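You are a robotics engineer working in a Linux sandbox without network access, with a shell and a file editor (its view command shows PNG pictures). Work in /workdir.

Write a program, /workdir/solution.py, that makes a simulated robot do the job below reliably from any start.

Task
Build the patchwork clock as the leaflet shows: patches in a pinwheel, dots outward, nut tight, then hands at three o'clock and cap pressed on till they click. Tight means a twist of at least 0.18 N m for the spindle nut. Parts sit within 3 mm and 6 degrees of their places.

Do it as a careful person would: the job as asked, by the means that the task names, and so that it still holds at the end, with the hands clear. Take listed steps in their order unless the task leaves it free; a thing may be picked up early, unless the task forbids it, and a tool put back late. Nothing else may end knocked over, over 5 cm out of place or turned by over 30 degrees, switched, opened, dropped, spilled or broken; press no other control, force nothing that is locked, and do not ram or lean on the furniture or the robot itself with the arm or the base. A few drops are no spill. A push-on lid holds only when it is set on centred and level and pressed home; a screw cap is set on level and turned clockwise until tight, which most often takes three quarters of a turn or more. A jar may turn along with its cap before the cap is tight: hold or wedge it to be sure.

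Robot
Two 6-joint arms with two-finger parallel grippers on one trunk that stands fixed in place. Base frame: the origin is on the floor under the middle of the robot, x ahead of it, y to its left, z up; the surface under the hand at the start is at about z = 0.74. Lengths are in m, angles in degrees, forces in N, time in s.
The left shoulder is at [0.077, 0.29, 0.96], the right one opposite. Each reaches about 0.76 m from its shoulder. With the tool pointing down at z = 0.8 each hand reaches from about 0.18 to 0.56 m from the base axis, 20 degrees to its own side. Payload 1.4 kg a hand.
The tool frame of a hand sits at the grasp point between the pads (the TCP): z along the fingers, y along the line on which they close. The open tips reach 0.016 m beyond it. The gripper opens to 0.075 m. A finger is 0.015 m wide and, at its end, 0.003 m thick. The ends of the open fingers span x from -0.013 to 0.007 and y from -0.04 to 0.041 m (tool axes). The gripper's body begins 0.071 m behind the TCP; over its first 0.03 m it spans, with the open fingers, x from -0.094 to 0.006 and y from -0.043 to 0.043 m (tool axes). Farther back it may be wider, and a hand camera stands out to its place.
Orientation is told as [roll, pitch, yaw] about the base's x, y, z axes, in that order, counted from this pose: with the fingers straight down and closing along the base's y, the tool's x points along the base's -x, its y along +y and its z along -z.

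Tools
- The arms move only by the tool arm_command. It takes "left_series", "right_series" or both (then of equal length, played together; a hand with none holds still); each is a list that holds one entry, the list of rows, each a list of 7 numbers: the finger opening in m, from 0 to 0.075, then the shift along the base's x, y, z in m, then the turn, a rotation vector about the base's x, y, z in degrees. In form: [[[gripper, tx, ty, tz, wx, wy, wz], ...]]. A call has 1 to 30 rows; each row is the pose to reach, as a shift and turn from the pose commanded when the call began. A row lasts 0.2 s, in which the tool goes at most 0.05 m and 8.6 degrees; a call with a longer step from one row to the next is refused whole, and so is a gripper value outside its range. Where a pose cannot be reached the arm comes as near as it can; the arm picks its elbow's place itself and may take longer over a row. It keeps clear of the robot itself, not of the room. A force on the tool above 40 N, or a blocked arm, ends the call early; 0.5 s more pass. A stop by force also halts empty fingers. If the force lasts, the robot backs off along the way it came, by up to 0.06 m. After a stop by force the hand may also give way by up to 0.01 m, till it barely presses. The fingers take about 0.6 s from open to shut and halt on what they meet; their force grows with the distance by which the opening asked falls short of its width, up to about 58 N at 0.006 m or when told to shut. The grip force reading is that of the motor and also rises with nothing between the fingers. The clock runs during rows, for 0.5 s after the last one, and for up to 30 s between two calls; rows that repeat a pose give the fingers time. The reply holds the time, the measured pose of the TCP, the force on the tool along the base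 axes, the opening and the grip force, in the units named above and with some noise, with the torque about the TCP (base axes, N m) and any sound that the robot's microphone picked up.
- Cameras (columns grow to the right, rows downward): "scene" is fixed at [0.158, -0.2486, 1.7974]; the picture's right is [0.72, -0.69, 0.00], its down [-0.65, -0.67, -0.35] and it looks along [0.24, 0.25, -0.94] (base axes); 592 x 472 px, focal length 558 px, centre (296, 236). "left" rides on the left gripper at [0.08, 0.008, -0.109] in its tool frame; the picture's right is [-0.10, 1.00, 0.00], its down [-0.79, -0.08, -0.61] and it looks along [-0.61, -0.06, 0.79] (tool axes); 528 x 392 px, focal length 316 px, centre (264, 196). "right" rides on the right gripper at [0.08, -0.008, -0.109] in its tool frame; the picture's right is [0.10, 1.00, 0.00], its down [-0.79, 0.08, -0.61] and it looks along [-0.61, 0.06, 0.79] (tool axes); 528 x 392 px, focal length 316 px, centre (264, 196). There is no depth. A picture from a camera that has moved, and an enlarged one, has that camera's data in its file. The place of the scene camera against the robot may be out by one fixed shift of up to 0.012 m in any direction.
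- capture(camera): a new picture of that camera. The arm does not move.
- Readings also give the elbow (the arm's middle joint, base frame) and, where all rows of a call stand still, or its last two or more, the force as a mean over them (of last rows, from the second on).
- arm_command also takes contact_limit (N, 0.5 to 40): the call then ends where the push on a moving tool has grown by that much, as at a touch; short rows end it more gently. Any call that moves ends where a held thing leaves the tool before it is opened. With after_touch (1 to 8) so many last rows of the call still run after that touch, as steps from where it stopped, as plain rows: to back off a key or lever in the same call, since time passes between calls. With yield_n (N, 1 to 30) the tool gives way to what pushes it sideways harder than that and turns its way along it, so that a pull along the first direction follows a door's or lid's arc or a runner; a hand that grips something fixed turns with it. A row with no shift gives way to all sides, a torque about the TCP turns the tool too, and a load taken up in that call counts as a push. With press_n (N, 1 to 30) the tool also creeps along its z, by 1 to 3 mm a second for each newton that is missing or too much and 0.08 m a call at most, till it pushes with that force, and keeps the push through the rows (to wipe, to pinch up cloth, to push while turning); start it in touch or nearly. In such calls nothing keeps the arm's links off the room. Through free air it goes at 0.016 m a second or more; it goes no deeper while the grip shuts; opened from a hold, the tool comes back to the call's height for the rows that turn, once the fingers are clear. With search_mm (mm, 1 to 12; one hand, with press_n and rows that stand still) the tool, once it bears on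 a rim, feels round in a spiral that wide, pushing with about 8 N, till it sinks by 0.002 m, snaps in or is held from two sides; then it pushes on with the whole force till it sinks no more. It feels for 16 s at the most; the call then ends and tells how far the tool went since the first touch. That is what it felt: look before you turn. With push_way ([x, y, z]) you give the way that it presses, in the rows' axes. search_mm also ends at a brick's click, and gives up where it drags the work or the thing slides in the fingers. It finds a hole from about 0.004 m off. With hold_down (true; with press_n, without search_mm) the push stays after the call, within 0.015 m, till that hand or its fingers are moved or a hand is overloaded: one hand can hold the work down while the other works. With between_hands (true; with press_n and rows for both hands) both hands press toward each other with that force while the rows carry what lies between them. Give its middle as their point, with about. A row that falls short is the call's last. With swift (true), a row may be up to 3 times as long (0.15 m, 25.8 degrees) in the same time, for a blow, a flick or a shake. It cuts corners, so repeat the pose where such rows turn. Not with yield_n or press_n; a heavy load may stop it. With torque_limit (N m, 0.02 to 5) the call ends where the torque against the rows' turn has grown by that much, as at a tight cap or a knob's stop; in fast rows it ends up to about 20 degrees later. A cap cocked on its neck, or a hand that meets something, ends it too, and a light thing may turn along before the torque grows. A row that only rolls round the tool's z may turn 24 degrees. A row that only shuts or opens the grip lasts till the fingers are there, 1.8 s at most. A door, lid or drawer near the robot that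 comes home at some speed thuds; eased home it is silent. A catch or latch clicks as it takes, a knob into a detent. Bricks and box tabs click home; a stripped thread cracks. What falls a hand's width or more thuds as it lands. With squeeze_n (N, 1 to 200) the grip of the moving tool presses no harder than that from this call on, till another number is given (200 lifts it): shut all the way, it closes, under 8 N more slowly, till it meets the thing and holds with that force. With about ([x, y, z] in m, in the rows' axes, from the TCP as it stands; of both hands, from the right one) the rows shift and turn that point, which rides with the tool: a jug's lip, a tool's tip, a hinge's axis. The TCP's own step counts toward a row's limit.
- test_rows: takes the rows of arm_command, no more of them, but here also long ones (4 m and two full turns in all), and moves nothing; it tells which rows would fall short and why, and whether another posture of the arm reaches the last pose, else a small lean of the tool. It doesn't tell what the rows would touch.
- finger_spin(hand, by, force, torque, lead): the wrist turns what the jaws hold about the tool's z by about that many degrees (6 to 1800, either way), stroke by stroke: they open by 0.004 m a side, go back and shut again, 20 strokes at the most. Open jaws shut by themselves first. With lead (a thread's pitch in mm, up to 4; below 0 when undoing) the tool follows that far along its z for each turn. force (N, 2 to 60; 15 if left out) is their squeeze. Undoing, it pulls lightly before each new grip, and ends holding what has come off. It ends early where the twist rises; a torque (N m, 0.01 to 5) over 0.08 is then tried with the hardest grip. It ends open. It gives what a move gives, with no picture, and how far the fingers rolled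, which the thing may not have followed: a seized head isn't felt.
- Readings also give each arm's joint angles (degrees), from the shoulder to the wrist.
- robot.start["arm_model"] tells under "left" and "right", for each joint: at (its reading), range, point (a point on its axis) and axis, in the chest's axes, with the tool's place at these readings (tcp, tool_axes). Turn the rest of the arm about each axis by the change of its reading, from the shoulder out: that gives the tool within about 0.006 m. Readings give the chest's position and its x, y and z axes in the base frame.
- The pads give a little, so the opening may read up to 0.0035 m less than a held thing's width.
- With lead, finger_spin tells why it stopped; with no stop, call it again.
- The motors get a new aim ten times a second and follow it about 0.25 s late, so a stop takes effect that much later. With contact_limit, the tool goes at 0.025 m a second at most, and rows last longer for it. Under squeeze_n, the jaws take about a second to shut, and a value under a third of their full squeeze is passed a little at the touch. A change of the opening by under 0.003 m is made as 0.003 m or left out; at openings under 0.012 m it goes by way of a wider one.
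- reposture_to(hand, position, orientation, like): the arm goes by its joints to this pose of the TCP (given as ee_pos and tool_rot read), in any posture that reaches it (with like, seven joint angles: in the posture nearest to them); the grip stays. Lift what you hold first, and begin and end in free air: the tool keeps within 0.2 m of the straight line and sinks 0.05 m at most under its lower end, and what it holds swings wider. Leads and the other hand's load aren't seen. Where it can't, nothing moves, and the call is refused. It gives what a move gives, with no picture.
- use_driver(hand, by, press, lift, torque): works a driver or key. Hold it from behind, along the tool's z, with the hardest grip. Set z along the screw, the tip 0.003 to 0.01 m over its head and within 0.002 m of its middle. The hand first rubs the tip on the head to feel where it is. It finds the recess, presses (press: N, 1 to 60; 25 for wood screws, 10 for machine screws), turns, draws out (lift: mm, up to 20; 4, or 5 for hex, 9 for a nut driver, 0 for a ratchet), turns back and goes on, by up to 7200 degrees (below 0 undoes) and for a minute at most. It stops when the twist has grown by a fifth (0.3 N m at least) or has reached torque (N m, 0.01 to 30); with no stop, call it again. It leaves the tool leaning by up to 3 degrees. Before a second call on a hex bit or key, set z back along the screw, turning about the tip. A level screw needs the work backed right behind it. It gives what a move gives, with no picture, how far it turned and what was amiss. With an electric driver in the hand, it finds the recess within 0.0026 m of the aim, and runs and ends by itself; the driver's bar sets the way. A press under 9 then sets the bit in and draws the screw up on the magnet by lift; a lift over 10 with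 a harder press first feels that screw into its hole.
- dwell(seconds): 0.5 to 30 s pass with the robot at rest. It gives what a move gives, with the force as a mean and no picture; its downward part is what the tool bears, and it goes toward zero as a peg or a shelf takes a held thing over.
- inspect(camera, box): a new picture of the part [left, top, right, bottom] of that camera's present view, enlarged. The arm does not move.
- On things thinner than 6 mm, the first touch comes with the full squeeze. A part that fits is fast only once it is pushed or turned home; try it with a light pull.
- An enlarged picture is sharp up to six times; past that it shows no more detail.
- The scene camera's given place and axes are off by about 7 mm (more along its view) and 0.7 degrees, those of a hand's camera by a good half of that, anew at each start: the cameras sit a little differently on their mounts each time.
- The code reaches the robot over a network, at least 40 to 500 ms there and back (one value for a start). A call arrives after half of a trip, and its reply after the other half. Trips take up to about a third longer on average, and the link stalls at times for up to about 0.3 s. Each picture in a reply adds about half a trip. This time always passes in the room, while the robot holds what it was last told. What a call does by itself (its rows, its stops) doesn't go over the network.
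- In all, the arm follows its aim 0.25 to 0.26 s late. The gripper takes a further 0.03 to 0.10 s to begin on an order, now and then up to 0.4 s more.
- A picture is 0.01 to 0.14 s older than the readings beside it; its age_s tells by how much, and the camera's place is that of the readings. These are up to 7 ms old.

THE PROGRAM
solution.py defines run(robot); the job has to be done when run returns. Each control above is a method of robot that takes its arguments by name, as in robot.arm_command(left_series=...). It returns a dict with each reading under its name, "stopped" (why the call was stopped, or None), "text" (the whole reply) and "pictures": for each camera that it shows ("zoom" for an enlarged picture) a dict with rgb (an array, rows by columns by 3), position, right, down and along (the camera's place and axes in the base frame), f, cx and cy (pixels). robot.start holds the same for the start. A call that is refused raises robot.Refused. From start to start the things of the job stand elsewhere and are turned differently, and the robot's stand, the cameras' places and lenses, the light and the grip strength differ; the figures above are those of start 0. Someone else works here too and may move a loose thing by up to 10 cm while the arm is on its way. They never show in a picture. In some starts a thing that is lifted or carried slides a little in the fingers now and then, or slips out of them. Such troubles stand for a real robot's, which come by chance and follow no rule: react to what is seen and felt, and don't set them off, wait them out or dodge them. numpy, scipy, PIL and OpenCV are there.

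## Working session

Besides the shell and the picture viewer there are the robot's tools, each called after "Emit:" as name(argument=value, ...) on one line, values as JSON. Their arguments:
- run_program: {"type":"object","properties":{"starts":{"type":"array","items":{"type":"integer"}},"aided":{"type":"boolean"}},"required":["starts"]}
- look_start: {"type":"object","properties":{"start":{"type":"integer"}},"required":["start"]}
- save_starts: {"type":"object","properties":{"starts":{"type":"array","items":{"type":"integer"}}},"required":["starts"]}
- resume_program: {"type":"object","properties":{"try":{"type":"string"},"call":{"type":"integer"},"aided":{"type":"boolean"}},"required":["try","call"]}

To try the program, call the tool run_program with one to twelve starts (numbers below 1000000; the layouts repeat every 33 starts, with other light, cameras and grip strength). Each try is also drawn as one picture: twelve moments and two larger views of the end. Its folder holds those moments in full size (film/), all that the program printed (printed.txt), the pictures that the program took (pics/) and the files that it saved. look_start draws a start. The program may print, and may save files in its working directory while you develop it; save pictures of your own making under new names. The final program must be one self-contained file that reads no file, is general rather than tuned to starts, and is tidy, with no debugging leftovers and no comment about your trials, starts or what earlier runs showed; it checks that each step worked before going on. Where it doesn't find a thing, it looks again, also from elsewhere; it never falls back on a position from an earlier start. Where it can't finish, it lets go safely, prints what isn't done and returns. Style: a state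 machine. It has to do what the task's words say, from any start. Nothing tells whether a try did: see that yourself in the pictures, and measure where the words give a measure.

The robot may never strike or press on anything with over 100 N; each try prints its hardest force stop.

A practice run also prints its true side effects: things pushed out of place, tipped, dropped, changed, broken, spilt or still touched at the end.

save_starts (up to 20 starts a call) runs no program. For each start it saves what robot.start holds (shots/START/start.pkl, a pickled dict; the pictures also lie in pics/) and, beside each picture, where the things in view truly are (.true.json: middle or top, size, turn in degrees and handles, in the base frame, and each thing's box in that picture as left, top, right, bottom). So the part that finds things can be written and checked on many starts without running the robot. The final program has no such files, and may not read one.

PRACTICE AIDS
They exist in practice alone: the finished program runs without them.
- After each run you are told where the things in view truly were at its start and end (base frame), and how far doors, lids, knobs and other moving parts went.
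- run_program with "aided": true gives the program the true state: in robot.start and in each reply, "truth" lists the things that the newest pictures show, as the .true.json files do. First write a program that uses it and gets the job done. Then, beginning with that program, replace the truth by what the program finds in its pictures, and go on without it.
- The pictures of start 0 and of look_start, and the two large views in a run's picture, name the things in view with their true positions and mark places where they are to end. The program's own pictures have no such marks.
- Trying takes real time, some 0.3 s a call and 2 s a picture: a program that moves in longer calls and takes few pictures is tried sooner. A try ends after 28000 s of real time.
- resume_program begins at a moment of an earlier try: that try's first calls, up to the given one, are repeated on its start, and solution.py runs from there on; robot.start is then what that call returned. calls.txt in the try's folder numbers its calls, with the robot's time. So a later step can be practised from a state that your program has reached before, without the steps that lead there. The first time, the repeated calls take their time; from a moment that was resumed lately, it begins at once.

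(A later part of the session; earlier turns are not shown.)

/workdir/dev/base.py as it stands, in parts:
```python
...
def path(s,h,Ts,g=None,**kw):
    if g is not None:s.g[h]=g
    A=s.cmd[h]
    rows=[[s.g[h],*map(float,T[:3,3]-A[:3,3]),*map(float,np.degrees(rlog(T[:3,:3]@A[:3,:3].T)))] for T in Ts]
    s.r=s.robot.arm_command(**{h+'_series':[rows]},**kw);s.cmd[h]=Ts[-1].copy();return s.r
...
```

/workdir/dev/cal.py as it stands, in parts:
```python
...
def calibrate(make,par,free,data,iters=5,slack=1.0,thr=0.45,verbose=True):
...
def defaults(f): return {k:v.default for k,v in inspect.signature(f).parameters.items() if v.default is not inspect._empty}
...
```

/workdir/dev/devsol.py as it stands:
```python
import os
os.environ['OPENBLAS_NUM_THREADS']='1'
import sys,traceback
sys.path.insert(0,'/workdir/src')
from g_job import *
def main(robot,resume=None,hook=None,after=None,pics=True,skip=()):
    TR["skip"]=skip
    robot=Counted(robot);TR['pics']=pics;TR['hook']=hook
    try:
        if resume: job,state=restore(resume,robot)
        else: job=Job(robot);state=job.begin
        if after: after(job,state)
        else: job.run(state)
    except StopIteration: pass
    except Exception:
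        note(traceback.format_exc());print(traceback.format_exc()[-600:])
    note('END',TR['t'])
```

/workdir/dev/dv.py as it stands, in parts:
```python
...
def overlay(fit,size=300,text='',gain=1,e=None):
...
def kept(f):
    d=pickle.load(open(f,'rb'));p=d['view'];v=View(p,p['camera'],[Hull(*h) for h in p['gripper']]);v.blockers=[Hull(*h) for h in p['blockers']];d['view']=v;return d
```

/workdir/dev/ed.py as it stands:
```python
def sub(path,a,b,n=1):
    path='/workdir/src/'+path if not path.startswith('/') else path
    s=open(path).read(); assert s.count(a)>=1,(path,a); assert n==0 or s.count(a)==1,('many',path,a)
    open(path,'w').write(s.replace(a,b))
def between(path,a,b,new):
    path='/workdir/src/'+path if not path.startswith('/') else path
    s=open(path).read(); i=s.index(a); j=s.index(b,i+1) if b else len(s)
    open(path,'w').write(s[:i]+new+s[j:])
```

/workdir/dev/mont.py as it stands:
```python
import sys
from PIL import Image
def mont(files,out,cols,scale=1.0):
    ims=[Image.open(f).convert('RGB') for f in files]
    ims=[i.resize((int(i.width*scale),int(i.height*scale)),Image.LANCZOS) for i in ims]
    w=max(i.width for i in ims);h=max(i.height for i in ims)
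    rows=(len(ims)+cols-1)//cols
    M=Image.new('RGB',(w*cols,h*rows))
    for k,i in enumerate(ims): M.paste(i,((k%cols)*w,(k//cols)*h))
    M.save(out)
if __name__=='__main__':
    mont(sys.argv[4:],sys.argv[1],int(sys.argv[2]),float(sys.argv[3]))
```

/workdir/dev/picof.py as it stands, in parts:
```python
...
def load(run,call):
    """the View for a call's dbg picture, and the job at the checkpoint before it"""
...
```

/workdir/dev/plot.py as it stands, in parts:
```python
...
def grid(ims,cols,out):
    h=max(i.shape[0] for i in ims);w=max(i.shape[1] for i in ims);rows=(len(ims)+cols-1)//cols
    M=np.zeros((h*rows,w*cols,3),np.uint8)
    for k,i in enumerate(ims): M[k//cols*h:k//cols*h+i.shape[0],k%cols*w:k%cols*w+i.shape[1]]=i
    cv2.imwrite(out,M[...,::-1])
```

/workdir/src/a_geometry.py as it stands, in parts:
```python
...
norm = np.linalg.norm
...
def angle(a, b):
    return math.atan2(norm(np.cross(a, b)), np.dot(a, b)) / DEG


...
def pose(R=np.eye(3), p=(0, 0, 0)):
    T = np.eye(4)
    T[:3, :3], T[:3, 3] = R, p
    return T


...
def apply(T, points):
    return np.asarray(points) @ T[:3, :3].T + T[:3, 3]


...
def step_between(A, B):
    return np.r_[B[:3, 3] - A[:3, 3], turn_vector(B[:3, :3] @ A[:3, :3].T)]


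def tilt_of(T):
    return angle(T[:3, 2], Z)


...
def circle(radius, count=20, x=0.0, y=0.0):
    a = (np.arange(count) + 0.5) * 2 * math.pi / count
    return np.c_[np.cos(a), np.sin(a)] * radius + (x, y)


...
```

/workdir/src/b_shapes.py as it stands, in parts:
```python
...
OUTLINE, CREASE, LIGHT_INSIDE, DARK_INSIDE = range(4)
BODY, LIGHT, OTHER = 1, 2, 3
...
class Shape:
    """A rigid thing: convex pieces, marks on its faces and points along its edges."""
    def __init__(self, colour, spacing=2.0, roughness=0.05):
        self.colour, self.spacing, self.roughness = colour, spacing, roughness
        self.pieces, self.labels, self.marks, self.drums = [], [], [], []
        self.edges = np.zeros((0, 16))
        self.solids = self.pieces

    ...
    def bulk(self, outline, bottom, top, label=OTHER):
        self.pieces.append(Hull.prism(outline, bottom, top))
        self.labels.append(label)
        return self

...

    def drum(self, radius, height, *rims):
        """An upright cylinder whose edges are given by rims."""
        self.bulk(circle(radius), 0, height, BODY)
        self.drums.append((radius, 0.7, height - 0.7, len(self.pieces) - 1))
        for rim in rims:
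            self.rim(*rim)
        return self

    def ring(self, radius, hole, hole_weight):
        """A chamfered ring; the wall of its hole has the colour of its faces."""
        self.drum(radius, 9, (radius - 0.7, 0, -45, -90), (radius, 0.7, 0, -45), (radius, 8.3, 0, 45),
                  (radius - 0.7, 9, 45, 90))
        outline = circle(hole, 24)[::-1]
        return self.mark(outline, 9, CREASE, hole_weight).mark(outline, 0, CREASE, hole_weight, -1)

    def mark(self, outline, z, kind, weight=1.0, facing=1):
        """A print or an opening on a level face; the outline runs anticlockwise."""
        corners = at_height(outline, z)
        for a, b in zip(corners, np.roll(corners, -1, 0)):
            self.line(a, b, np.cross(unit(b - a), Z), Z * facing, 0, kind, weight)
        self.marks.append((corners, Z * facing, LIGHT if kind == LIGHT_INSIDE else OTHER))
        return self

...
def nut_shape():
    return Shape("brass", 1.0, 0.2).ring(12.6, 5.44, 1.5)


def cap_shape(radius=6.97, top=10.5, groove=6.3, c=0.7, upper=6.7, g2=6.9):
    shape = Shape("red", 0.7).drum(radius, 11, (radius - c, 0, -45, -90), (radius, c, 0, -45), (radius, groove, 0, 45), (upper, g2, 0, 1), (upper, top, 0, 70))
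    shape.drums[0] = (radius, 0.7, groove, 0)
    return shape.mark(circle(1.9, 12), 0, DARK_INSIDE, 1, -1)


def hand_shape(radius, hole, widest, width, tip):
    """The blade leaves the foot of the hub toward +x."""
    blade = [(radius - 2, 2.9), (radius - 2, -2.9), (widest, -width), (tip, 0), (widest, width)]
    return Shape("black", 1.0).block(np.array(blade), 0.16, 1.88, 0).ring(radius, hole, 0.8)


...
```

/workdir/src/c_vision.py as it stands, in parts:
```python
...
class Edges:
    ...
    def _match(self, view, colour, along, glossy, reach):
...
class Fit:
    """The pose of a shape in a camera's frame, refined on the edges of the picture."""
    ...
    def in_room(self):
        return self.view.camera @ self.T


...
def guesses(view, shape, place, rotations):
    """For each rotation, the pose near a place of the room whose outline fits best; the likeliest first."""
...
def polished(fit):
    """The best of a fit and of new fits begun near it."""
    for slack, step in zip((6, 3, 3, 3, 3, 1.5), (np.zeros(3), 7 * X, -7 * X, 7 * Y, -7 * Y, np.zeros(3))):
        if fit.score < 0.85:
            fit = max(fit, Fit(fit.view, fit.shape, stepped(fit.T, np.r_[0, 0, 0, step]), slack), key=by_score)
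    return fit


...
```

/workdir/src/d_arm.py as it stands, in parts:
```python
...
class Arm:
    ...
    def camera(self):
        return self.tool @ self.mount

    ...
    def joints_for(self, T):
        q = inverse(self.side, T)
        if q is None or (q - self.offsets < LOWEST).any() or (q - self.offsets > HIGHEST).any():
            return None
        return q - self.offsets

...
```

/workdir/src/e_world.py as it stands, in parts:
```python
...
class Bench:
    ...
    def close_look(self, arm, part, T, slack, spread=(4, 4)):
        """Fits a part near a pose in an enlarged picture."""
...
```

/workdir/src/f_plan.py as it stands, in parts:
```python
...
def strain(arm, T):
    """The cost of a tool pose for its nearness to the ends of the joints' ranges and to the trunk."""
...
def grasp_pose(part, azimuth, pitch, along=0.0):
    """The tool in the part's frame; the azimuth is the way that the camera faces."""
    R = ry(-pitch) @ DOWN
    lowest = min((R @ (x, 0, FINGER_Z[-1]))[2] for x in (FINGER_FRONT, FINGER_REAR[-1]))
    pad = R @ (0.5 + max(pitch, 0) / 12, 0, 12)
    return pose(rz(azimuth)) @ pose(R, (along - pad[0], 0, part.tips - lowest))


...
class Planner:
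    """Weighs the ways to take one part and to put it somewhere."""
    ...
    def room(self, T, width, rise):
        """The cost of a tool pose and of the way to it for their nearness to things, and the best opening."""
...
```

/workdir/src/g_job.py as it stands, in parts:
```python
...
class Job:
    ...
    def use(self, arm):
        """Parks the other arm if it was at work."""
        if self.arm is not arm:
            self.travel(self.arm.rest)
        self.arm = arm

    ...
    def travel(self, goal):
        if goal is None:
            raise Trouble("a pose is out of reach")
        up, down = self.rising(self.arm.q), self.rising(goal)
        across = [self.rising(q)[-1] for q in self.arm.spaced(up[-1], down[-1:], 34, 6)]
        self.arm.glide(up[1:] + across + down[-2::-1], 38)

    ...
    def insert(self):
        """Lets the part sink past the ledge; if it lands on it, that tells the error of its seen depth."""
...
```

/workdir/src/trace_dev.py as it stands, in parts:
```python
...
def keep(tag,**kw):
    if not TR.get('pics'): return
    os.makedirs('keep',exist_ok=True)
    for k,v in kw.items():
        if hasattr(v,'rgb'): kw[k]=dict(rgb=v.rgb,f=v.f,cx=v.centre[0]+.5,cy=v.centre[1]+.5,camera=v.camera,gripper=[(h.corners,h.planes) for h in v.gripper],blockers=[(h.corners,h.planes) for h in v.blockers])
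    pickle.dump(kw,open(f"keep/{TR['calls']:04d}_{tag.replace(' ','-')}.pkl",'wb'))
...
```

```bash
cd /workdir && cat src/c_vision.py
```

```text
from b_shapes import *  #DEV


# ---------------------------------------------------------------- seeing

# Range of hue, weights of log red, green and blue that give the strength, and its least value.
COLOURS = {
    "red": ((-25, 10), (1, -1, 0), 0.45),
    "brown": ((8, 31), (2, -2, 0), 0.5),
    "brass": ((22, 60), (0.4, 0.4, -0.8), 0.5),
    "yellow": ((38, 64), (0, 1, -1), 0.5),
    "green": ((95, 157), (-1, 1, 0), 0.25),
    "teal": ((158, 200), (-1, 1, 0), 0.35),
    "blue": ((205, 245), (-1, 0, 1), 0.45),
}
BLACKEST_OTHER = 0.62


def sample(image, pixels):
    pixels = pixels.astype(np.float32)
    return cv2.remap(image, pixels[..., 0], pixels[..., 1], cv2.INTER_LINEAR, borderMode=cv2.BORDER_REPLICATE)


class View:
    """A picture, the camera's pose in the room, and the bodies that hide things from it."""

    def __init__(self, picture, camera, gripper):
        self.rgb = np.ascontiguousarray(picture["rgb"], np.uint8)
        self.image = cv2.GaussianBlur(self.rgb.astype(np.float32), (0, 0), 0.8)
        self.f, self.centre = picture["f"], np.array([picture["cx"], picture["cy"]]) - 0.5
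        self.size = np.array(self.rgb.shape[1::-1])
        self.camera, self.gripper, self.blockers = camera, gripper, gripper
        self._strengths = {}

    def behind(self, hulls):
        """The same view, allowing for more bodies of the room that hide things."""
        view, into_camera = copy.copy(self), inv(self.camera)
        view.blockers = self.gripper + [hull.moved(into_camera) for hull in hulls]
        return view

    def project(self, points):
        return self.f * points[..., :2] / np.maximum(points[..., 2:], 1.0) + self.centre

    def rays(self, pixels):
        flat = (np.asarray(pixels, float) - self.centre) / self.f
        return unit(np.concatenate([flat, np.ones_like(flat[..., :1])], -1))

    def on_level(self, pixels, z):
        """Where the pixels' rays meet the level z of the room."""
        rays, eye = self.rays(pixels) @ self.camera[:3, :3].T, self.camera[:3, 3]
        return eye + rays * (z - eye[2]) / np.minimum(rays[..., 2:], -1e-3)

    def contains(self, pixels, margin=4):
        return ((pixels > margin) & (pixels < self.size - 1 - margin)).all(-1)

    def strength(self, colour):
        """How strongly each pixel shows a colour, and the least that a thing of that colour shows."""
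        if colour not in self._strengths:
            if colour in COLOURS:
                (low, high), weights, least = COLOURS[colour]
                hue = cv2.cvtColor(self.image, cv2.COLOR_RGB2HSV)[..., 0]
                gate = np.clip(((high - low) / 2 + 3 - np.abs(wrap(hue - (low + high) / 2))) / 3, 0, 1)
                value = gate * cv2.transform(cv2.log(self.image + 10), np.array([weights], np.float32))
            elif colour == "black":
                value, least = -cv2.log((cv2.max(self.image[..., 0], self.image[..., 1]) + 10) / 265), BLACKEST_OTHER
            else:
                value, least = cv2.log((self.image[..., 0] + 10) / 265), -1.6
            self._strengths[colour] = value, least
        return self._strengths[colour]

    def paint(self, canvas, corners, value, origin=(0, 0), scale=1.0):
        pixels = np.clip((self.project(corners) - origin) * scale, -2e4, 2e4)
        cv2.fillConvexPoly(canvas, cv2.convexHull(np.rint(pixels * 8).astype(np.int32)), value, shift=3)

    def hidden(self):
        if "hidden" not in self._strengths:
            mask = np.zeros(self.rgb.shape[:2], np.uint8)
            for hull in self.gripper:
                self.paint(mask, hull.corners, 1)
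            self._strengths["hidden"] = cv2.dilate(mask, np.ones((int(self.f / 70) | 1,) * 2, np.uint8)) > 0
        return self._strengths["hidden"]

    def shows(self, points):
        """Whether each point of the room is in the picture and not behind the gripper."""
        pixels = self.project(apply(inv(self.camera), points))
        column, row = np.clip(pixels, 0, self.size - 1).astype(int).T
        return self.contains(pixels) & ~self.hidden()[row, column]

    def colour_at(self, colour, points):
        strength, least = self.strength(colour)
        return sample(strength, self.project(apply(inv(self.camera), points))[None])[0] > least

    def draw(self, shape, T, origin, scale, size):
        """A small picture of the labels that the shape would show."""
        canvas, eye = np.zeros((size, size), np.uint8), inv(T)[:3, 3]
        order = range(len(shape.pieces))
        for i in order if eye[2] > 0 else reversed(order):
            self.paint(canvas, apply(T, shape.pieces[i].corners), shape.labels[i], origin, scale)
        for corners, normal, label in shape.marks:
            if label == LIGHT and (eye - corners[0]) @ normal > 0:
                self.paint(canvas, apply(T, corners), label, origin, scale)
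        return canvas


class Edges:
    """The edges of a shape at a pose, each matched to the likeliest edge of the picture near it."""

    def __init__(self, view, shape, T, reach):
        points, tangent, out, kind, weight, glossy = shape.visible_edges(T)
        pixels = view.project(points)
        rays, distance = unit(points), norm(points, axis=1)
        hit = first_hit(view.blockers, rays, 0.5)
        keep = view.contains(pixels) & (hit > distance)
        if shape.colour == "black":
            kind = np.where(np.isfinite(hit), CREASE, kind)
        self.share_seen = weight[keep].sum() / max(weight.sum(), 1e-9)
        self.points, self.pixels, self.kind, self.weight = points[keep], pixels[keep], kind[keep], weight[keep]
        along = unit(view.project(self.points + 0.1 * tangent[keep]) - self.pixels)
        self.normal = along[:, ::-1] * (1, -1)
        outward = view.project(self.points + 0.1 * out[keep]) - self.pixels
        self.normal *= np.where((self.normal * outward).sum(1) < 0, -1, 1)[:, None]
        self.offset, self.quality, self.coloured = np.zeros((3, len(self.points)))
        if len(self.points):
            self._match(view, shape.colour, along, glossy[keep], reach)

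    def _match(self, view, colour, along, glossy, reach):
        window = int(np.clip(reach / 2.5, 3, 8))
        steps = np.arange(-reach - window, reach + window + 1)
        line = self.pixels[:, None] + steps[:, None] * self.normal[:, None]
        profile = sum(sample(view.image, line + k * along[:, None]) for k in (-1.2, 0, 1.2)) / 3
        slope = norm(np.gradient(profile, axis=1), axis=2)
        middle = np.arange(window, len(steps) - window)

        def sides(values):
            total = np.cumsum(np.pad(values, ((0, 0), (1, 0))), axis=1)
            return ((total[:, middle] - total[:, middle - window]) / window,
                    (total[:, middle + window + 1] - total[:, middle + 1]) / window)

        strength, least = view.strength(colour)
        inner, outer = sides(sample(strength, line))
        light_in, light_out = sides(np.log(profile.min(2) + 10))
        peak, kind = slope[:, middle], self.kind[:, None]
        own = np.clip((inner - least) / 0.15 + 1, 0, 1)
        own_beyond, step = outer > least - 0.1, 4 * peak / (norm(profile[:, middle], axis=2) + 15)
        contrast = np.select([kind == OUTLINE, kind == LIGHT_INSIDE, kind == DARK_INSIDE],
                             [own * (inner - outer), light_in - light_out, light_out - light_in],
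                             own * own_beyond * step)
        sheen = glossy[:, None] * (1 - own) * np.clip((np.exp(light_in) - 90) / 30, 0, 1)
        contrast = np.maximum(contrast, sheen * (own_beyond | (kind == OUTLINE)) * np.minimum(step, 0.1))
        quality = np.tanh(contrast / 0.25) * np.clip((peak - 1.0) / 3, 0, 1)
        quality *= (peak >= slope[:, middle - 1]) & (peak > slope[:, middle + 1])
        best = (quality * np.sqrt(peak) * np.exp(-(steps[middle] / reach) ** 2)).argmax(1)
        rows, at = np.arange(len(best)), middle[best]
        before, here, after = (slope[rows, at + k] for k in (-1, 0, 1))
        self.offset = steps[at] + np.clip((after - before) / np.maximum(4 * here - 2 * (before + after), 1e-6), -1, 1)
        self.quality, self.coloured = quality[rows, best], own[rows, best]

    def jacobian(self, view, origin):
        """Pixels of offset for each millimetre and degree of a step of the pose."""
        depth = self.points[:, 2:]
        shift = np.c_[self.normal, -(self.normal * self.points[:, :2] / depth).sum(1)] * view.f / depth
        return np.c_[shift, np.cross(self.points - origin, shift) * DEG]

    def score(self, tolerance):
        weight = self.weight * np.where(self.kind == CREASE, 0.4, 1)
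        found = weight * np.minimum(self.quality / 0.25, 1) * np.exp(-(self.offset / tolerance) ** 2 / 2)
        pale = found @ ((self.kind <= CREASE) & (self.coloured < 0.3))
        sure = found.sum() - pale
        return (sure + min(0.8 * pale, 2 * sure)) / (weight.sum() + 2)


class Fit:
    """The pose of a shape in a camera's frame, refined on the edges of the picture."""

    def __init__(self, view, shape, T, slack, spread=(30, 30), prior=None):
        """Searches up to slack millimetres from T; spread is how far it may be from the prior."""
        self.view, self.shape = view, shape
        prior = T if prior is None else prior
        scale = view.f / max(T[2, 3], 30)
        stiffness = np.diag(np.repeat(spread, 3) ** -2.0) if np.ndim(spread) == 1 else spread
        reach, self.noise = min(slack * scale, 45), 0.35 + shape.roughness * scale
        last = max(3, int(3 * self.noise))
        reaches = []
        while reach > last:
            reaches.append(int(reach))
            reach *= 0.7
        for reach in reaches + [last] * 3:
            edges = Edges(view, shape, T, reach)
            J, pull, step = edges.jacobian(view, T[:3, 3]), step_between(T, prior), np.zeros(6)
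            for width in np.geomspace(reach * 0.6, max(reach / 6, self.noise), 4):
                weight = edges.weight * edges.quality / (1 + ((edges.offset - J @ step) / width / 1.5) ** 2) ** 2
                weighted = J.T * weight / (2 * width) ** 2
                self.information = weighted @ J
                step = np.linalg.solve(self.information + stiffness, weighted @ edges.offset + stiffness @ pull)
            T = stepped(T, step / max(1, norm(step[3:]) / 10))
        self.T, self.edges = T, Edges(view, shape, T, last)
        self.score, self.share_seen = self.edges.score(1.5 * self.noise), self.edges.share_seen

    @property
    def in_room(self):
        return self.view.camera @ self.T


def spots(view, colour, level, smallest, largest):
    """The places, at a level of the room, of the sharply bounded spots of a colour and a size in mm2."""
    strength, least = view.strength(colour)
    sharpness = cv2.morphologyEx(strength, cv2.MORPH_GRADIENT, np.ones((3, 3), np.uint8)) * ~view.hidden()
    found = []
    for threshold in least + np.arange(0, 1.5 if colour == "black" else 0.75, 0.12):
        mask = ((strength > threshold) & ~view.hidden()).astype(np.uint8)
        for contour in cv2.findContours(mask, cv2.RETR_LIST, cv2.CHAIN_APPROX_NONE)[0]:
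            area, rim = -cv2.contourArea(contour, True), contour[:, 0]
            if area > 12:
                place = view.on_level(rim.mean(0), level)
                if smallest < area * (apply(inv(view.camera), place)[2] / view.f) ** 2 < largest:
                    found.append((np.percentile(sharpness[rim[:, 1], rim[:, 0]], [20, 50]).mean(), place))
    kept = []
    for clearness, place in sorted(found, key=lambda entry: -entry[0]):
        if clearness > 0.12 and all(norm(place - other) > 18 for other in kept):
            kept.append(place)
    return kept


def edge_field(strength, seen, faint):
    """A field whose sum over a region tells how well sharp edges enclose it."""
    slope_y, slope_x = np.gradient(cv2.GaussianBlur(strength, (0, 0), 1))
    steepness = np.hypot(slope_x, slope_y)
    gain = seen * steepness / (steepness ** 2 + faint ** 2)
    return -np.gradient(slope_x * gain, axis=1) - np.gradient(slope_y * gain, axis=0)


def guesses(view, shape, place, rotations):
    """For each rotation, the pose near a place of the room whose outline fits best; the likeliest first."""
    size, centre = 48, shape.middle
    place = apply(inv(view.camera), place)
    scale = size * place[2] / (view.f * 1.15 * shape.span)
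    origin = view.project(place) - size / 2 / scale
    crop = np.c_[np.eye(2) * 3 * scale, 1 + 3 * (size / 2 - origin * scale)]
    strength, least = view.strength(shape.colour)
    strength = cv2.warpAffine(strength, crop, (6 * size, 6 * size), borderMode=cv2.BORDER_REPLICATE)
    seen = cv2.warpAffine((~view.hidden()).astype(np.uint8), crop, (6 * size, 6 * size))
    field = edge_field(strength, seen * (cv2.dilate(strength, np.ones((7, 7))) > least), 0.04)
    field = cv2.GaussianBlur(cv2.resize(field, (2 * size, 2 * size), interpolation=cv2.INTER_AREA), (0, 0), 0.6)
    found = []
    for R in rotations:
        R = view.camera[:3, :3].T @ R
        T = pose(R, place - R @ centre)
        drawn = (view.draw(shape, T, origin - 1 / (3 * scale), 3 * scale, 3 * size) == BODY).astype(np.float32)
        drawn = cv2.resize(drawn, (size, size), interpolation=cv2.INTER_AREA)
        _, match, _, at = cv2.minMaxLoc(cv2.matchTemplate(field, drawn, cv2.TM_CCORR))
        shift = np.r_[(np.array(at) - size / 2) / scale * place[2] / view.f, 0]
        found.append((match / (np.hypot(*np.gradient(drawn)).sum() + 1) ** 0.6, shifted(T, shift)))
    return [T for _, T in sorted(found, key=lambda entry: -entry[0])]


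def followed(view, shape, T, slack, spread=(6, 3)):
    """A fit near a pose in the room; the search is widened up to the slack if a narrow one fails."""
    T = inv(view.camera) @ T
    fit = Fit(view, shape, T, min(slack, 5), spread)
    if slack > 5:
        for shift in at_height(circle(0.7 * slack, 8), 0):
            if fit.score < 0.55:
                fit = max(fit, Fit(view, shape, shifted(T, shift), 5, spread), key=by_score)
    return fit


def polished(fit):
    """The best of a fit and of new fits begun near it."""
    for slack, step in zip((6, 3, 3, 3, 3, 1.5), (np.zeros(3), 7 * X, -7 * X, 7 * Y, -7 * Y, np.zeros(3))):
        if fit.score < 0.85:
            fit = max(fit, Fit(fit.view, fit.shape, stepped(fit.T, np.r_[0, 0, 0, step]), slack), key=by_score)
    return fit


def by_score(fit):
    return fit.score


def dark_dots(view):
    """The pixels of small dark dots on a light ground."""
    grey = view.image[..., 0]
    ground = cv2.morphologyEx(grey, cv2.MORPH_CLOSE, np.ones((15, 15), np.uint8))
    mask = ((grey < 0.72 * ground) & (ground > 110) & ~view.hidden()).astype(np.uint8)
    _, _, boxes, middles = cv2.connectedComponentsWithStats(mask)
    width, height, area = boxes[:, 2:].T
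    return middles[(area > 2) & (area > 0.45 * width * height) & (np.maximum(width, height) < 16)]


def clock_fit(view, shape):
    """Finds the clock by the dots on its rim, but for a number of quarter turns."""
    pixels = dark_dots(view)
    places = view.on_level(pixels, CLOCK_FLOOR + RIM_DOTS[0, 2])
    pixels, seen = pixels[on_bench(places)], places[on_bench(places), :2] @ (1, 1j)
    model, found = RIM_DOTS[:, :2] @ (1, 1j), {}
    for (a, b), (i, j) in itertools.product(itertools.permutations(seen, 2), [(0, 1), (1, 2), (0, 2), (1, 3)]):
        factor = (b - a) / (model[j] - model[i])
        if 0.85 < abs(factor) < 1.15:
            gaps = np.abs((a + (model - model[i]) * factor)[:, None] - seen)
            near = gaps.min(1) < 9
            if near.sum() >= 4:
                found[frozenset(gaps.argmin(1)[near])] = RIM_DOTS[near], pixels[gaps.argmin(1)[near]]
    fits = []
    for points, matched in sorted(found.values(), key=lambda entry: -len(entry[0]))[:4]:
        flat = (matched - view.centre) / view.f
        _, vectors, shifts, _ = cv2.solvePnPGeneric(points, flat, np.eye(3), None, flags=cv2.SOLVEPNP_IPPE)
        for vector, shift in zip(vectors, shifts):
            T = pose(turn(vector.ravel() / DEG), shift.ravel())
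            if tilt_of(view.camera @ T) < 14 and abs((view.camera @ T)[2, 3] - CLOCK_FLOOR) < 50:
                fits.append(Fit(view, shape, T, 4))
    return max((fit for fit in fits if fit.score > 0.6), key=by_score, default=None)


def on_bench(points):
    """Whether points lie over the part of the table that is in front of the leaflet."""
    return (points[..., 0] > 160) & (points[..., 0] < 720) & (np.abs(points[..., 1]) < 580)
```

```bash
cd /workdir && cat dev/cal2.py dev/cal.py dev/dv.py dev/ed.py; ls runs/025_start2/keep | grep -i cap; ls runs/024_*/keep | head -50; grep -A12 '"cap"\|centre cap\|cap' shots/0/*scene*.true.json 2>/dev/null | head -40; ls shots/0 shots/0/pics
```

```text
from dv import *
def calfix(make,par,free,data,reaches=(1.2,.8,.5,.4,.3,.3),prior=(0.1,0.1,0.25,.05,.05,.05)):
    """data: (view, pose in camera frame); shared parameters incl. x y z yaw rx ry; small per-view freedom"""
    par=dict(par);free=free.split();own=[np.zeros(6) for _ in data];P=np.diag(np.array(prior)**-2.)
    def build(p):
        p=dict(p);S=pose(rz(p.pop('yaw',0))@rx(p.pop('rx',0))@ry(p.pop('ry',0)),(p.pop('x',0),p.pop('y',0),p.pop('z',0)));return make(**p),S
    for reach in reaches:
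        sh,S=build(par);alt=[build({**par,k:par[k]+1e-5}) for k in free];H=np.eye(len(free))*.5;g=np.zeros(len(free));back=[];F=[]
        for (v,C),o in zip(data,own):
            T=stepped(C@S,o);sc=v.f/T[2,3];noise=.35+.05*sc;e=Edges(v,sh,T,max(3,int(sc*reach)))
            f=Fit.__new__(Fit);f.view=v;f.edges=e;f.noise=noise;f.score=e.score(1.5*noise);f.T=T;F.append(f)
            P0=sh.visible_edges(T)[0];idx=[np.argmin(norm(P0-p,axis=1)) for p in e.points]
            try: D=np.array([((v.project(a.visible_edges(stepped(C@s,o))[0])-v.project(P0))[idx]*e.normal).sum(1)/1e-5 for a,s in alt]).T
            except ValueError: back.append(None);continue
            w=e.weight*e.quality/(1+(e.offset/max(noise*1.5,sc*reach*.6))**2)**2/noise**2/5
            J=e.jacobian(v,T[:3,3]);A=(J.T*w)@J+P;B=(J.T*w)@D;r=(J.T*w)@e.offset-P@o
            H+=(D.T*w)@D-B.T@np.linalg.solve(A,B);g+=(D.T*w)@e.offset-B.T@np.linalg.solve(A,r);back.append((A,B,r))
        x=np.linalg.solve(H,g)
        for k,d in zip(free,x): par[k]+=d
        for o,b in zip(own,back):
            if b: o+=np.linalg.solve(b[0],b[2]-b[1]@x)
    print(len(data),'score',np.round(np.percentile([f.score for f in F],[10,50,90]),2),' '.join(f'{k}={par[k]:.2f}~{s:.2f}' for k,s in zip(free,np.sqrt(np.diag(np.linalg.inv(H))))),'own',np.mean(own,0),np.std(own,0))
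    return par,F
def hand(radius,hole,widest,width,tip,root,top,c,cz,cb,low,high,rb):
    blade=[(radius-2,root),(radius-2,-root),(widest,-width),(tip,0),(widest,width)]
    s=Shape('black',1.0).block(np.array(blade),low,high,rb)
    s.bulk(circle(radius),0,top,BODY).rim(radius,top-cz,0,45,0).rim(radius-c,top,45,90,0).rim(radius-cb,cb,0,-90,cb)
    s.drums.append((radius,cb,top-cz,1));return s.bore(hole,top,.8)
if __name__=='__main__':
    D=[]
    for f in sorted(glob.glob('../runs/025_start2/keep/*hour*.pkl')):
        d=kept(f);v=d['view'];D.append((v.behind([Hull.prism(circle(3.0,8),38,55).moved(d['clock'])]),inv(v.camera)@d['clock']))
    par=dict(radius=9,hole=3.84,widest=32.7,width=6.5,tip=46.5,root=2.9,top=9,c=.8,cz=.8,cb=.1,low=0,high=1.8,rb=0,x=0,y=0,z=29,yaw=-90,rx=0,ry=0)
    par,F=calfix(hand,par,'x y z yaw rx ry',D,(2,1.5,1))
    par,F=calfix(hand,par,'x y z yaw rx ry radius hole widest width tip root top c cz cb low high',D,(.6,.5,.4,.3,.3,.3))
    grid([overlay(f,390,gain=.6) for f in F[1:28:3][:8]],4,'m1.png')
from dv import *
def calibrate(make,par,free,data,iters=5,slack=1.0,thr=0.45,verbose=True):
    par=dict(par);data=[list(d) for d in data]
    for it in range(iters):
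        sh=make(**par);H=np.eye(len(free))*1.0;g=np.zeros(len(free));S=[];F=[]
        alt=[make(**{**par,k:par[k]+1e-4}) for k in free]
        for d in data:
            v,T=d;f=Fit(v,sh,T,slack);S.append(f.score);F.append(f)
            if f.score<thr: continue
            d[1]=T=f.T;sc=v.f/T[2,3];e=Edges(v,sh,T,max(3,int(sc*slack*(1 if it<iters-2 else .5))))
            P0=sh.visible_edges(T)[0];idx=[np.argmin(norm(P0-p,axis=1)) for p in e.points]
            try: D=np.array([((v.project(a.visible_edges(T)[0])-v.project(P0))[idx]*e.normal).sum(1)/1e-4 for a in alt]).T
            except ValueError: continue
            w=e.weight*e.quality/(1+(e.offset/(f.noise*(4 if it<iters-2 else 2)))**2)**2/f.noise**2/10
            J=e.jacobian(v,T[:3,3]);A=(J.T*w)@J+np.eye(6)*1e-4;B=(J.T*w)@D
            H+=(D.T*w)@D-B.T@np.linalg.solve(A,B);g+=(D.T*w)@e.offset-B.T@np.linalg.solve(A,(J.T*w)@e.offset)
        x=np.linalg.solve(H,g)
        for k,d in zip(free,x): par[k]+=d
    print(len(data),'score',np.round(np.percentile(S,[10,50,90]),2),{k:f'{par[k]:.2f}~{s:.2f}' for k,s in zip(free,np.sqrt(np.diag(np.linalg.inv(H))))})
    return par,F
import inspect
def defaults(f): return {k:v.default for k,v in inspect.signature(f).parameters.items() if v.default is not inspect._empty}
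if __name__=='__main__':
    D=pickle.load(open('fits.pkl','rb'));ims=[]
    def go(make,par,free,name,col=None,thr=.45):
        p,F=calibrate(make,par,free.split(),[(mkview(p),T) for n,c,p,T,s in D if n==name and s>thr and (col is None or c==col)],thr=thr)
        F.sort(key=lambda f:-f.score);ims.extend(overlay(f,300,gain=.6 if 'hand' in name else 1) for f in F[1:(2 if col else 4)])
    for c in('red','teal','yellow','blue'): go(patch_shape,{**defaults(patch_shape),'colour':c},'top rounding print_half print_top','clock patch',c)
    go(strip_shape,defaults(strip_shape),'half_y top rounding dot dot_x dot_z','hour strip')
    go(square_shape,defaults(square_shape),'top rounding hole','centre square')
    go(nut_shape,defaults(nut_shape),'top hole','spindle nut',thr=.3)
    go(cap_shape,defaults(cap_shape),'top rounding','spindle cap',thr=.3)
    go(hand_shape,defaults(hand_shape),'hole root widest width tip top rounding low high','hour hand')
    go(hand_shape,{**defaults(hand_shape),**dict(radius=8,hole=2.7,root=2.5,widest=50,width=4.2,tip=68)},'hole root widest width tip top rounding low high','minute hand')
    V=pickle.load(open('boardviews.pkl','rb'));dat=[]
    for p in V[::2]:
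        T=p['T'].copy();T[:3,3]*=1000;dat.append((mkview(p),T@pose(p=-4.2*Z)))
    p,F=calibrate(clock_shape,defaults(clock_shape),'half top bottom dot dot_z pitch wide narrow'.split(),dat,thr=.2,slack=2)
    ims+=[overlay(f,300) for f in F[:3]]
    grid(ims,5,'m1.png')
import os
os.environ['OPENBLAS_NUM_THREADS']='1';os.environ['OMP_NUM_THREADS']='1'
import sys,pickle,glob,time
sys.path.insert(0,'/workdir/src')
from c_vision import *
from plot import *
np.set_printoptions(precision=2,suppress=True,linewidth=200)
def campose(p):
    R=np.array([p['right'],p['down'],p['along']]).T
    u,_,v=np.linalg.svd(R);return pose(u@v,np.array(p['position'])*1000)
def toolp(r,h):
    a,b,c=r[h+'_tool_rot'];return pose(rz(c)@ry(b)@rx(a)@DOWN,np.array(r[h+'_ee_pos'])*1000)
def mkview(p):
    C=campose(p);h=p['cam']
    return View(p,C,gripper_hulls(p['r'][h+'_grip_width']*1000,inv(C)@toolp(p['r'],h)))
def overlay(fit,size=300,text='',gain=1,e=None):
    v=fit.view;e=e or fit.edges
    if len(e.pixels)==0: return cv2.resize(v.rgb,(size,size))
    lo,hi=e.pixels.min(0),e.pixels.max(0);c=(lo+hi)/2;s=size/((hi-lo).max()*1.2+8);o=c-size/2/s
    im=cv2.warpAffine(v.rgb,np.c_[np.eye(2),-o]*s,(size,size),flags=cv2.INTER_CUBIC)
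    if gain!=1: im=(255*(im/255.)**gain).astype(np.uint8)
    for u,q,d in zip((e.pixels-o)*s,e.quality,e.offset):
        cv2.circle(im,tuple(int(x) for x in np.rint(u*8)),6,(0,255,255) if q>.15 and abs(d)<1.5*fit.noise else (255,0,255),-1,cv2.LINE_AA,3)
    cv2.putText(im,f'{fit.score:.2f} '+text,(3,14),0,.45,(0,0,0),3);cv2.putText(im,f'{fit.score:.2f} '+text,(3,14),0,.45,(255,255,255));return im
def kept(f):
    d=pickle.load(open(f,'rb'));p=d['view'];v=View(p,p['camera'],[Hull(*h) for h in p['gripper']]);v.blockers=[Hull(*h) for h in p['blockers']];d['view']=v;return d
def sub(path,a,b,n=1):
    path='/workdir/src/'+path if not path.startswith('/') else path
    s=open(path).read(); assert s.count(a)>=1,(path,a); assert n==0 or s.count(a)==1,('many',path,a)
    open(path,'w').write(s.replace(a,b))
def between(path,a,b,new):
    path='/workdir/src/'+path if not path.startswith('/') else path
    s=open(path).read(); i=s.index(a); j=s.index(b,i+1) if b else len(s)
    open(path,'w').write(s[:i]+new+s[j:])
runs/024_start1/keep:
0439_seated-centre-square.pkl

runs/024_start2/keep:
0171_seated-centre-square.pkl
0264_seated-hour-hand.pkl
0265_seated-hour-hand.pkl

runs/024_start6/keep:
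0277_seated-centre-square.pkl

runs/024_start9/keep:
0208_seated-centre-square.pkl
0376_seated-hour-hand.pkl
0377_seated-hour-hand.pkl
shots/0:
left.png
pics
right.png
scene.png
start.pkl

shots/0/pics:
000_left.json
000_left.png
000_left.true.json
000_right.json
000_right.png
000_right.true.json
000_scene.json
000_scene.png
000_scene.true.json
```

```bash
cd /workdir && python3 -c "
import json
d=json.load(open('shots/0/pics/000_scene.true.json'))
d=d if isinstance(d,list) else d.get('things',d)
for t in d:
    if 'cap' in t['name'] or 'nut' in t['name'] or 'hand' in t['name']: print(t)
"; ls runs/*/dbg/*cap* | wc -l; ls runs/024*/dbg/*cap* | head -30; ls runs/025_start2/keep | sed 's/^[0-9]*_//' | sort | uniq -c; cat dev/dm.py; cat dev/picof.py
```

```text
{'name': 'spindle nut', 'centre': [0.46, -0.13, 0.75], 'size': [0.026, 0.026, 0.009], 'yaw': 180.0, 'tilt': 0, 'foot_top_z': [0.746, 0.755], 'box': [356, 281, 369, 295]}
{'name': 'hour hand', 'centre': [0.381, -0.059, 0.757], 'size': [0.055, 0.018, 0.009], 'yaw': 158.0, 'tilt': 0, 'foot_top_z': [0.753, 0.762], 'box': [295, 281, 322, 296]}
{'name': 'minute hand', 'centre': [0.347, -0.19, 0.752], 'size': [0.016, 0.076, 0.009], 'yaw': 90.0, 'tilt': 12, 'foot_top_z': [0.74, 0.764], 'box': [331, 335, 360, 366]}
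{'name': 'spindle cap', 'centre': [0.496, -0.173, 0.752], 'size': [0.014, 0.014, 0.012], 'yaw': 54.0, 'tilt': 0, 'foot_top_z': [0.746, 0.758], 'box': [388, 287, 395, 295]}
18
runs/024_start1/dbg/0053_33_identify-cap.jpg
runs/024_start2/dbg/0274_74_identify-cap.jpg
runs/024_start6/dbg/0106_67_identify-cap.jpg
runs/024_start9/dbg/0072_49_identify-cap.jpg
runs/024_start9/dbg/0085_59_identify-cap.jpg
     14 hour-hub.pkl
     14 hour-whole.pkl
      1 minute-hand.pkl
      8 nut.pkl
import sys,glob,os
from mont import mont
# dm.py rundir from to [pattern] [step]
d=glob.glob('/workdir/runs/'+sys.argv[1])[0];a,b=int(sys.argv[2]),int(sys.argv[3]);pat=sys.argv[4] if len(sys.argv)>4 else ''
F=[f for f in sorted(glob.glob(d+'/dbg/*.jpg')) if a<=int(os.path.basename(f).split('_')[0])<=b and pat in os.path.basename(f)]
n=int(sys.argv[5]) if len(sys.argv)>5 else 9
if len(F)>n: F=[F[round(i*(len(F)-1)/(n-1))] for i in range(n)]
mont(F,'/workdir/dev/m1.png',3 if n<=9 else 4,1.0 if n<=9 else .75)
from dv import *
from g_job import *
import json
from PIL import Image
def load(run,call):
    """the View for a call's dbg picture, and the job at the checkpoint before it"""
    d=glob.glob('/workdir/runs/'+run)[0];j=cv2.imread(sorted(glob.glob(f'{d}/dbg/{call:04d}_*'))[0],cv2.IMREAD_REDUCED_COLOR_8).astype(float)
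    calls=[l.split()[-1] for l in open(d+'/calls.txt')];first=int(open(d+'/calls.txt').readline().split()[0])
    F=[f for f in sorted(glob.glob(d+'/pics/*.png'),key=lambda f:int(os.path.basename(f).split('_')[0]))]
    k=len(F)-1-sum(c in('capture','inspect') for c in calls[call-first+1:])
    f=min(F[max(k-2,0):k+3],key=lambda f:np.abs(cv2.resize(cv2.imread(f),j.shape[1::-1],interpolation=cv2.INTER_AREA)-j).mean()+.01*(f!=F[k]))
    p=json.load(open(f[:-4]+'.json'));p['rgb']=np.array(Image.open(f).convert('RGB'))
    cks=sorted(glob.glob(d+'/ck/*.pkl'));job,_=restore([c for c in cks if int(os.path.basename(c)[:4])<=call][-1],None)
    return p,job
def view_of(p,job,name,width=75):
    arm=[a for a in job.arms if a.name==name][0];s=pickle.load(open('/workdir/shots/0/start.pkl','rb'))
    m0=inv(toolp(s,name))@campose(s['pictures'][name]);arm.q=inverse(arm.side,campose(p)@inv(m0));arm.width=width
    return arm._view(p)
```

```bash
cd /workdir && ls runs/024_start1/ck | head -8; cat > solution.py <<'E'
import sys; sys.path.insert(0,'/workdir/dev')
from devsol import *
import glob
def after(job,state):
    b=job.bench;arm=job.arms[1];job.use(arm);part=b.parts[12]
    for az,pitch in itertools.product(range(0,360,60),(-25,5,35)):
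        T=part.T@pose(p=(0,0,14))@grasp_pose(part,az,pitch,-4)
        if strain(arm,T)<3 and Planner(b,job.arms,part).room(T,60,30*Z)[0]<2:
            job.travel(arm.joints_for(T))
            fit=b.close_look(arm,part,part.T,14,(6,6))
            fit=b.close_look(arm,part,fit.in_room,1,(6,6))
            keep(part.name,view=fit.view,T=fit.T)
def run(robot): main(robot,resume=sorted(glob.glob('/workdir/runs/024_start1/ck/*_choose.pkl'))[0],after=after)
E
```

```text
0000_begin.pkl
0004_calibrate.pkl
0033_survey.pkl
0064_approach.pkl
0064_choose.pkl
0064_plan.pkl
0067_pick.pkl
0086_bring.pkl
```

Emit:
resume_program(try="024_start1", call=64, aided=true)

```text
start 1: the program ran to its end; ended at 156 s after 29 calls; force stops 0; side effects: none; picture: runs/026_start1/film.png
truly, at the start (base frame, m): clock board middle [0.443, -0.009, 0.782], turned -89.0 degrees; clock patch middle [0.357, 0.148, 0.756], turned 98.0 degrees; clock patch middle [0.36, 0.234, 0.757], turned -36.0 degrees; clock patch middle [0.574, 0.178, 0.756], turned -179.0 degrees; clock patch middle [0.576, 0.283, 0.756], turned 41.0 degrees; hour strip middle [0.562, -0.136, 0.753], turned -87.0 degrees; hour strip middle [0.55, -0.202, 0.753], turned -90.0 degrees; hour strip middle [0.558, -0.284, 0.753], turned 58.0 degrees; hour strip middle [0.476, -0.258, 0.753], turned -86.0 degrees; centre square middle [0.423, -0.128, 0.755], turned 49.0 degrees; spindle nut middle [0.458, -0.204, 0.75], turned 125.0 degrees; hour hand middle [0.381, -0.182, 0.757], turned 166.0 degrees; minute hand middle [0.28, -0.267, 0.744], turned -141.0 degrees; clock parts board middle [0.48, -0.23, 0.746], turned -90.0 degrees; patch board middle [0.465, 0.215, 0.743], turned -90.0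 degrees
truly, at the end (base frame, m): clock board middle [0.443, -0.009, 0.782], turned -89.0 degrees; clock patch middle [0.357, 0.148, 0.756], turned 98.0 degrees; clock patch middle [0.574, 0.178, 0.756], turned -179.0 degrees; clock patch middle [0.576, 0.283, 0.756], turned 41.0 degrees; hour strip middle [0.562, -0.136, 0.753], turned -87.0 degrees; hour strip middle [0.55, -0.202, 0.753], turned -90.0 degrees; hour strip middle [0.558, -0.284, 0.753], turned 58.0 degrees; hour strip middle [0.476, -0.258, 0.753], turned -86.0 degrees; centre square middle [0.423, -0.128, 0.755], turned 49.0 degrees; spindle nut middle [0.458, -0.204, 0.75], turned 125.0 degrees; hour hand middle [0.381, -0.182, 0.757], turned 166.0 degrees; minute hand middle [0.28, -0.267, 0.744], turned -141.0 degrees; spindle cap middle [0.499, -0.336, 0.752], turned -34.0 degrees; clock parts board middle [0.48, -0.23, 0.746], turned -90.0 degrees; clock leaflet middle [0.762, -0.081, 0.873], turned -91.0 degrees; patch board middle [0.465, 0.215, 0.743], turned -90.0 degrees
```

```bash
cd /workdir/dev && cat > capv.py <<'E'
from dv import *
ims=[]
for f in sorted(glob.glob('../runs/026_start1/keep/*cap*.pkl')):
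    d=kept(f);fit=Fit(d['view'],cap_shape(),d['T'],1)
    print(f[-14:],round(fit.score,2),fit.in_room[:3,3],round(tilt_of(fit.in_room),1),round(norm(fit.T[:3,3])), round(angle(-fit.T[:3,3],fit.T[:3,2])))
    ims.append(overlay(fit,380))
grid(ims[:8],4,'m1.png')
E
python3 capv.py
```

```text
p/0068_cap.pkl 0.5 [ 504.23 -328.16  749.94] 34.8 169 0
p/0071_cap.pkl 0.49 [ 506.75 -330.11  742.73] 1.1 172 59
p/0074_cap.pkl 0.67 [ 503.42 -329.08  751.26] 27.8 166 1
p/0077_cap.pkl 0.64 [ 504.13 -329.33  743.86] 1.5 171 51
p/0080_cap.pkl 0.44 [ 511.07 -325.47  742.85] 5.2 170 68
p/0083_cap.pkl 0.6 [ 504.01 -326.72  750.19] 30.2 164 1
p/0086_cap.pkl 0.58 [ 502.88 -327.41  742.81] 1.7 166 51
p/0090_cap.pkl 0.57 [ 504.05 -330.18  748.77] 32.5 171 0
p/0093_cap.pkl 0.56 [ 503.85 -330.2   743.1 ] 0.8 170 52
```

View /workdir/dev/m1.png

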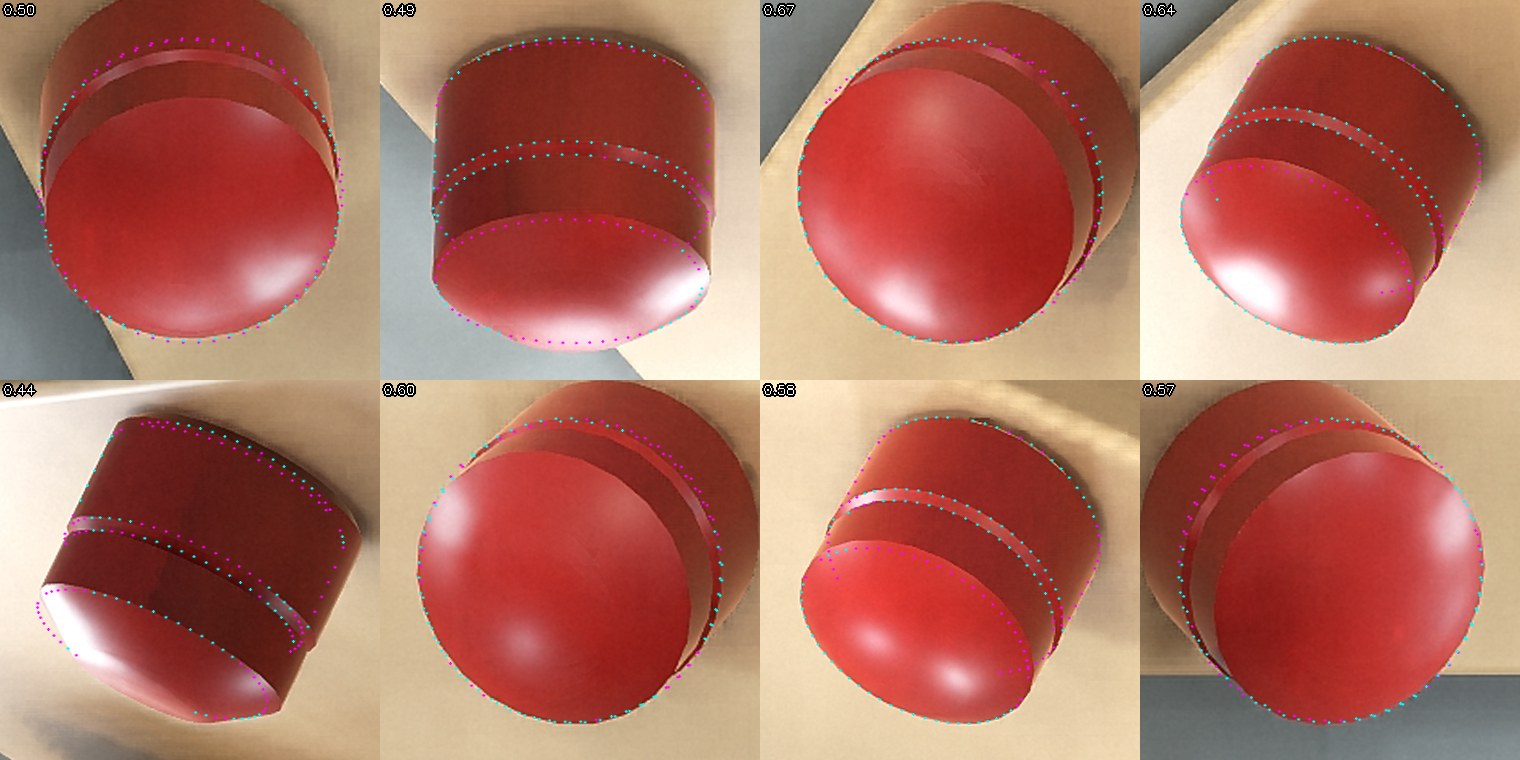

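```bash
cd /workdir/dev && sed -n '/class Hull/,$p' ../src/a_geometry.py && python3 - <<'E'
from ed import *
between('b_shapes.py','    def drum(','    def ring(','''    def drum(self, radius, bottom, top, *rims):
        """An upright cylinder whose edges are given by rims."""
        self.bulk(circle(radius), bottom, top, BODY)
        self.drums.append((radius, bottom + 0.7, top - 0.7, len(self.pieces) - 1))
        for rim in rims:
            self.rim(*rim)
        return self

''')
between('b_shapes.py','    def ring(','    def mark(','''    def ring(self, radius, top):
        """A cylinder with chamfered edges."""
        return self.drum(radius, 0, top, (radius - 0.7, 0, -45, -90), (radius, 0.7, 0, -45),
                         (radius, top - 0.7, 0, 45), (radius - 0.7, top, 45, 90))

    def bore(self, radius, top, weight):
        """A hole whose wall has the colour of the faces."""
        outline = circle(radius, 24)[::-1]
        return self.mark(outline, top, CREASE, weight).mark(outline, 0, CREASE, weight, -1)

''')
sub('b_shapes.py','.ring(12.6, 5.44, 1.5)','.ring(12.6, 9).bore(5.44, 9, 1.5)')
sub('b_shapes.py','.ring(radius, hole, 0.8)','.ring(radius, 9).bore(hole, 9, 0.8)')
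between('b_shapes.py','def cap_shape(','def hand_shape','''def cap_shape(radius=6.96,upper=6.8,top=10.2,mid=7):
    shape = Shape("red", 0.7).drum(upper, mid, top, (upper, mid, 0, 1), (upper, top, 0, 62))
    shape.edge_colour = "glossy red"
    return shape.ring(radius, mid).mark(circle(1.9, 12), 0, DARK_INSIDE, 1, -1)


''')
sub('b_shapes.py','        self.colour, self.spacing, self.roughness = colour, spacing, roughness\n','        self.colour = self.edge_colour = colour\n        self.spacing, self.roughness = spacing, roughness\n')
sub('c_vision.py','self._match(view, shape.colour,','self._match(view, shape.edge_colour,')
sub('c_vision.py','''    "brown": ((8''','''    "glossy red": ((-25, 30), (1, -1, 0), 0.3),\n    "brown": ((8''')
E
cat > capv.py <<'E'
from cal import *
D=[]
for f in sorted(glob.glob('../runs/026_start1/keep/*cap*.pkl')):
    d=kept(f);v=d['view'];W=v.camera@d['T'];c=apply(W,6*Z)
    T=guesses(v,cap_shape(),c,[np.eye(3)])[0]
    fit=Fit(v,cap_shape(),T,3,(30,2));D.append((v,fit.T))
p,F=calibrate(cap_shape,defaults(cap_shape),'upper top mid'.split(),D,thr=.4,slack=.7)
for fit in F:
    g=polished(fit)
    print(round(fit.score,2),fit.in_room[:3,3],round(tilt_of(fit.in_room),1),round(norm(fit.T[:3,3])), round(angle(-fit.T[:3,3],fit.T[:3,2])),round(g.score,2),step_between(fit.in_room,g.in_room))
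grid([overlay(f,380) for f in F[:8]],4,'m1.png')
E
python3 capv.py
```

```text
class Hull:
    """A convex body."""

    def __init__(self, corners, planes=None):
        self.corners = np.asarray(corners, float)
        if planes is None:
            planes = np.unique(ConvexHull(self.corners).equations.round(5), axis=0)
        self.planes = planes

    @classmethod
    def prism(cls, outline, bottom, top):
        return cls(np.r_[at_height(outline, bottom), at_height(outline, top)])

    def moved(self, T):
        return Hull(apply(T, self.corners), self.planes @ inv(T))

    def distance(self, points):
        """A lower bound of each point's distance, negative inside."""
        return (points @ self.planes[:, :3].T + self.planes[:, 3]).max(-1)

    def entry(self, rays, margin=0.0):
        """How far from the origin each unit ray enters the body; infinite for a miss."""
        slope = rays @ self.planes[:, :3].T
        reach = (margin - self.planes[:, 3]) / np.where(np.abs(slope) < 1e-9, 1e-9, slope)
        enter = np.where(slope < 0, reach, 0).max(1)
        leave = np.where(slope >= 0, reach, np.inf).min(1)
        return np.where(enter < leave, enter, np.inf)


def first_hit(hulls, rays, margin=0.0):
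    hit = np.full(len(rays), np.inf)
    for hull in hulls:
        hit = np.minimum(hit, hull.entry(rays, margin))
    return hit


from trace_dev import *  #DEV
9 score [0.82 0.91 0.92] {'upper': '6.79~0.04', 'top': '10.04~0.08', 'mid': '7.00~0.07'}
0.92 [ 502.35 -327.61  745.06] 0.6 171 33 0.92 [0. 0. 0. 0. 0. 0.]
0.79 [ 503.59 -328.56  744.78] 0.8 168 59 0.8 [-0.1   0.04  0.05 -0.    0.15  6.59]
0.92 [ 501.94 -329.01  746.23] 0.6 170 28 0.92 [0. 0. 0. 0. 0. 0.]
0.91 [ 503.04 -329.61  745.07] 0.5 169 49 0.91 [0. 0. 0. 0. 0. 0.]
0.83 [ 502.8  -329.3   744.74] 0.2 161 73 0.85 [-0.02 -0.01  0.   -0.03 -0.   -2.97]
0.91 [ 503.08 -328.17  745.35] 0.6 167 30 0.91 [0. 0. 0. 0. 0. 0.]
0.9 [ 502.73 -328.42  743.94] 0.3 165 50 0.9 [0. 0. 0. 0. 0. 0.]
0.92 [ 502.52 -329.07  744.08] 0.9 174 32 0.92 [0. 0. 0. 0. 0. 0.]
0.9 [ 503.24 -329.03  744.38] 0.8 168 51 0.9 [0. 0. 0. 0. 0. 0.]
```

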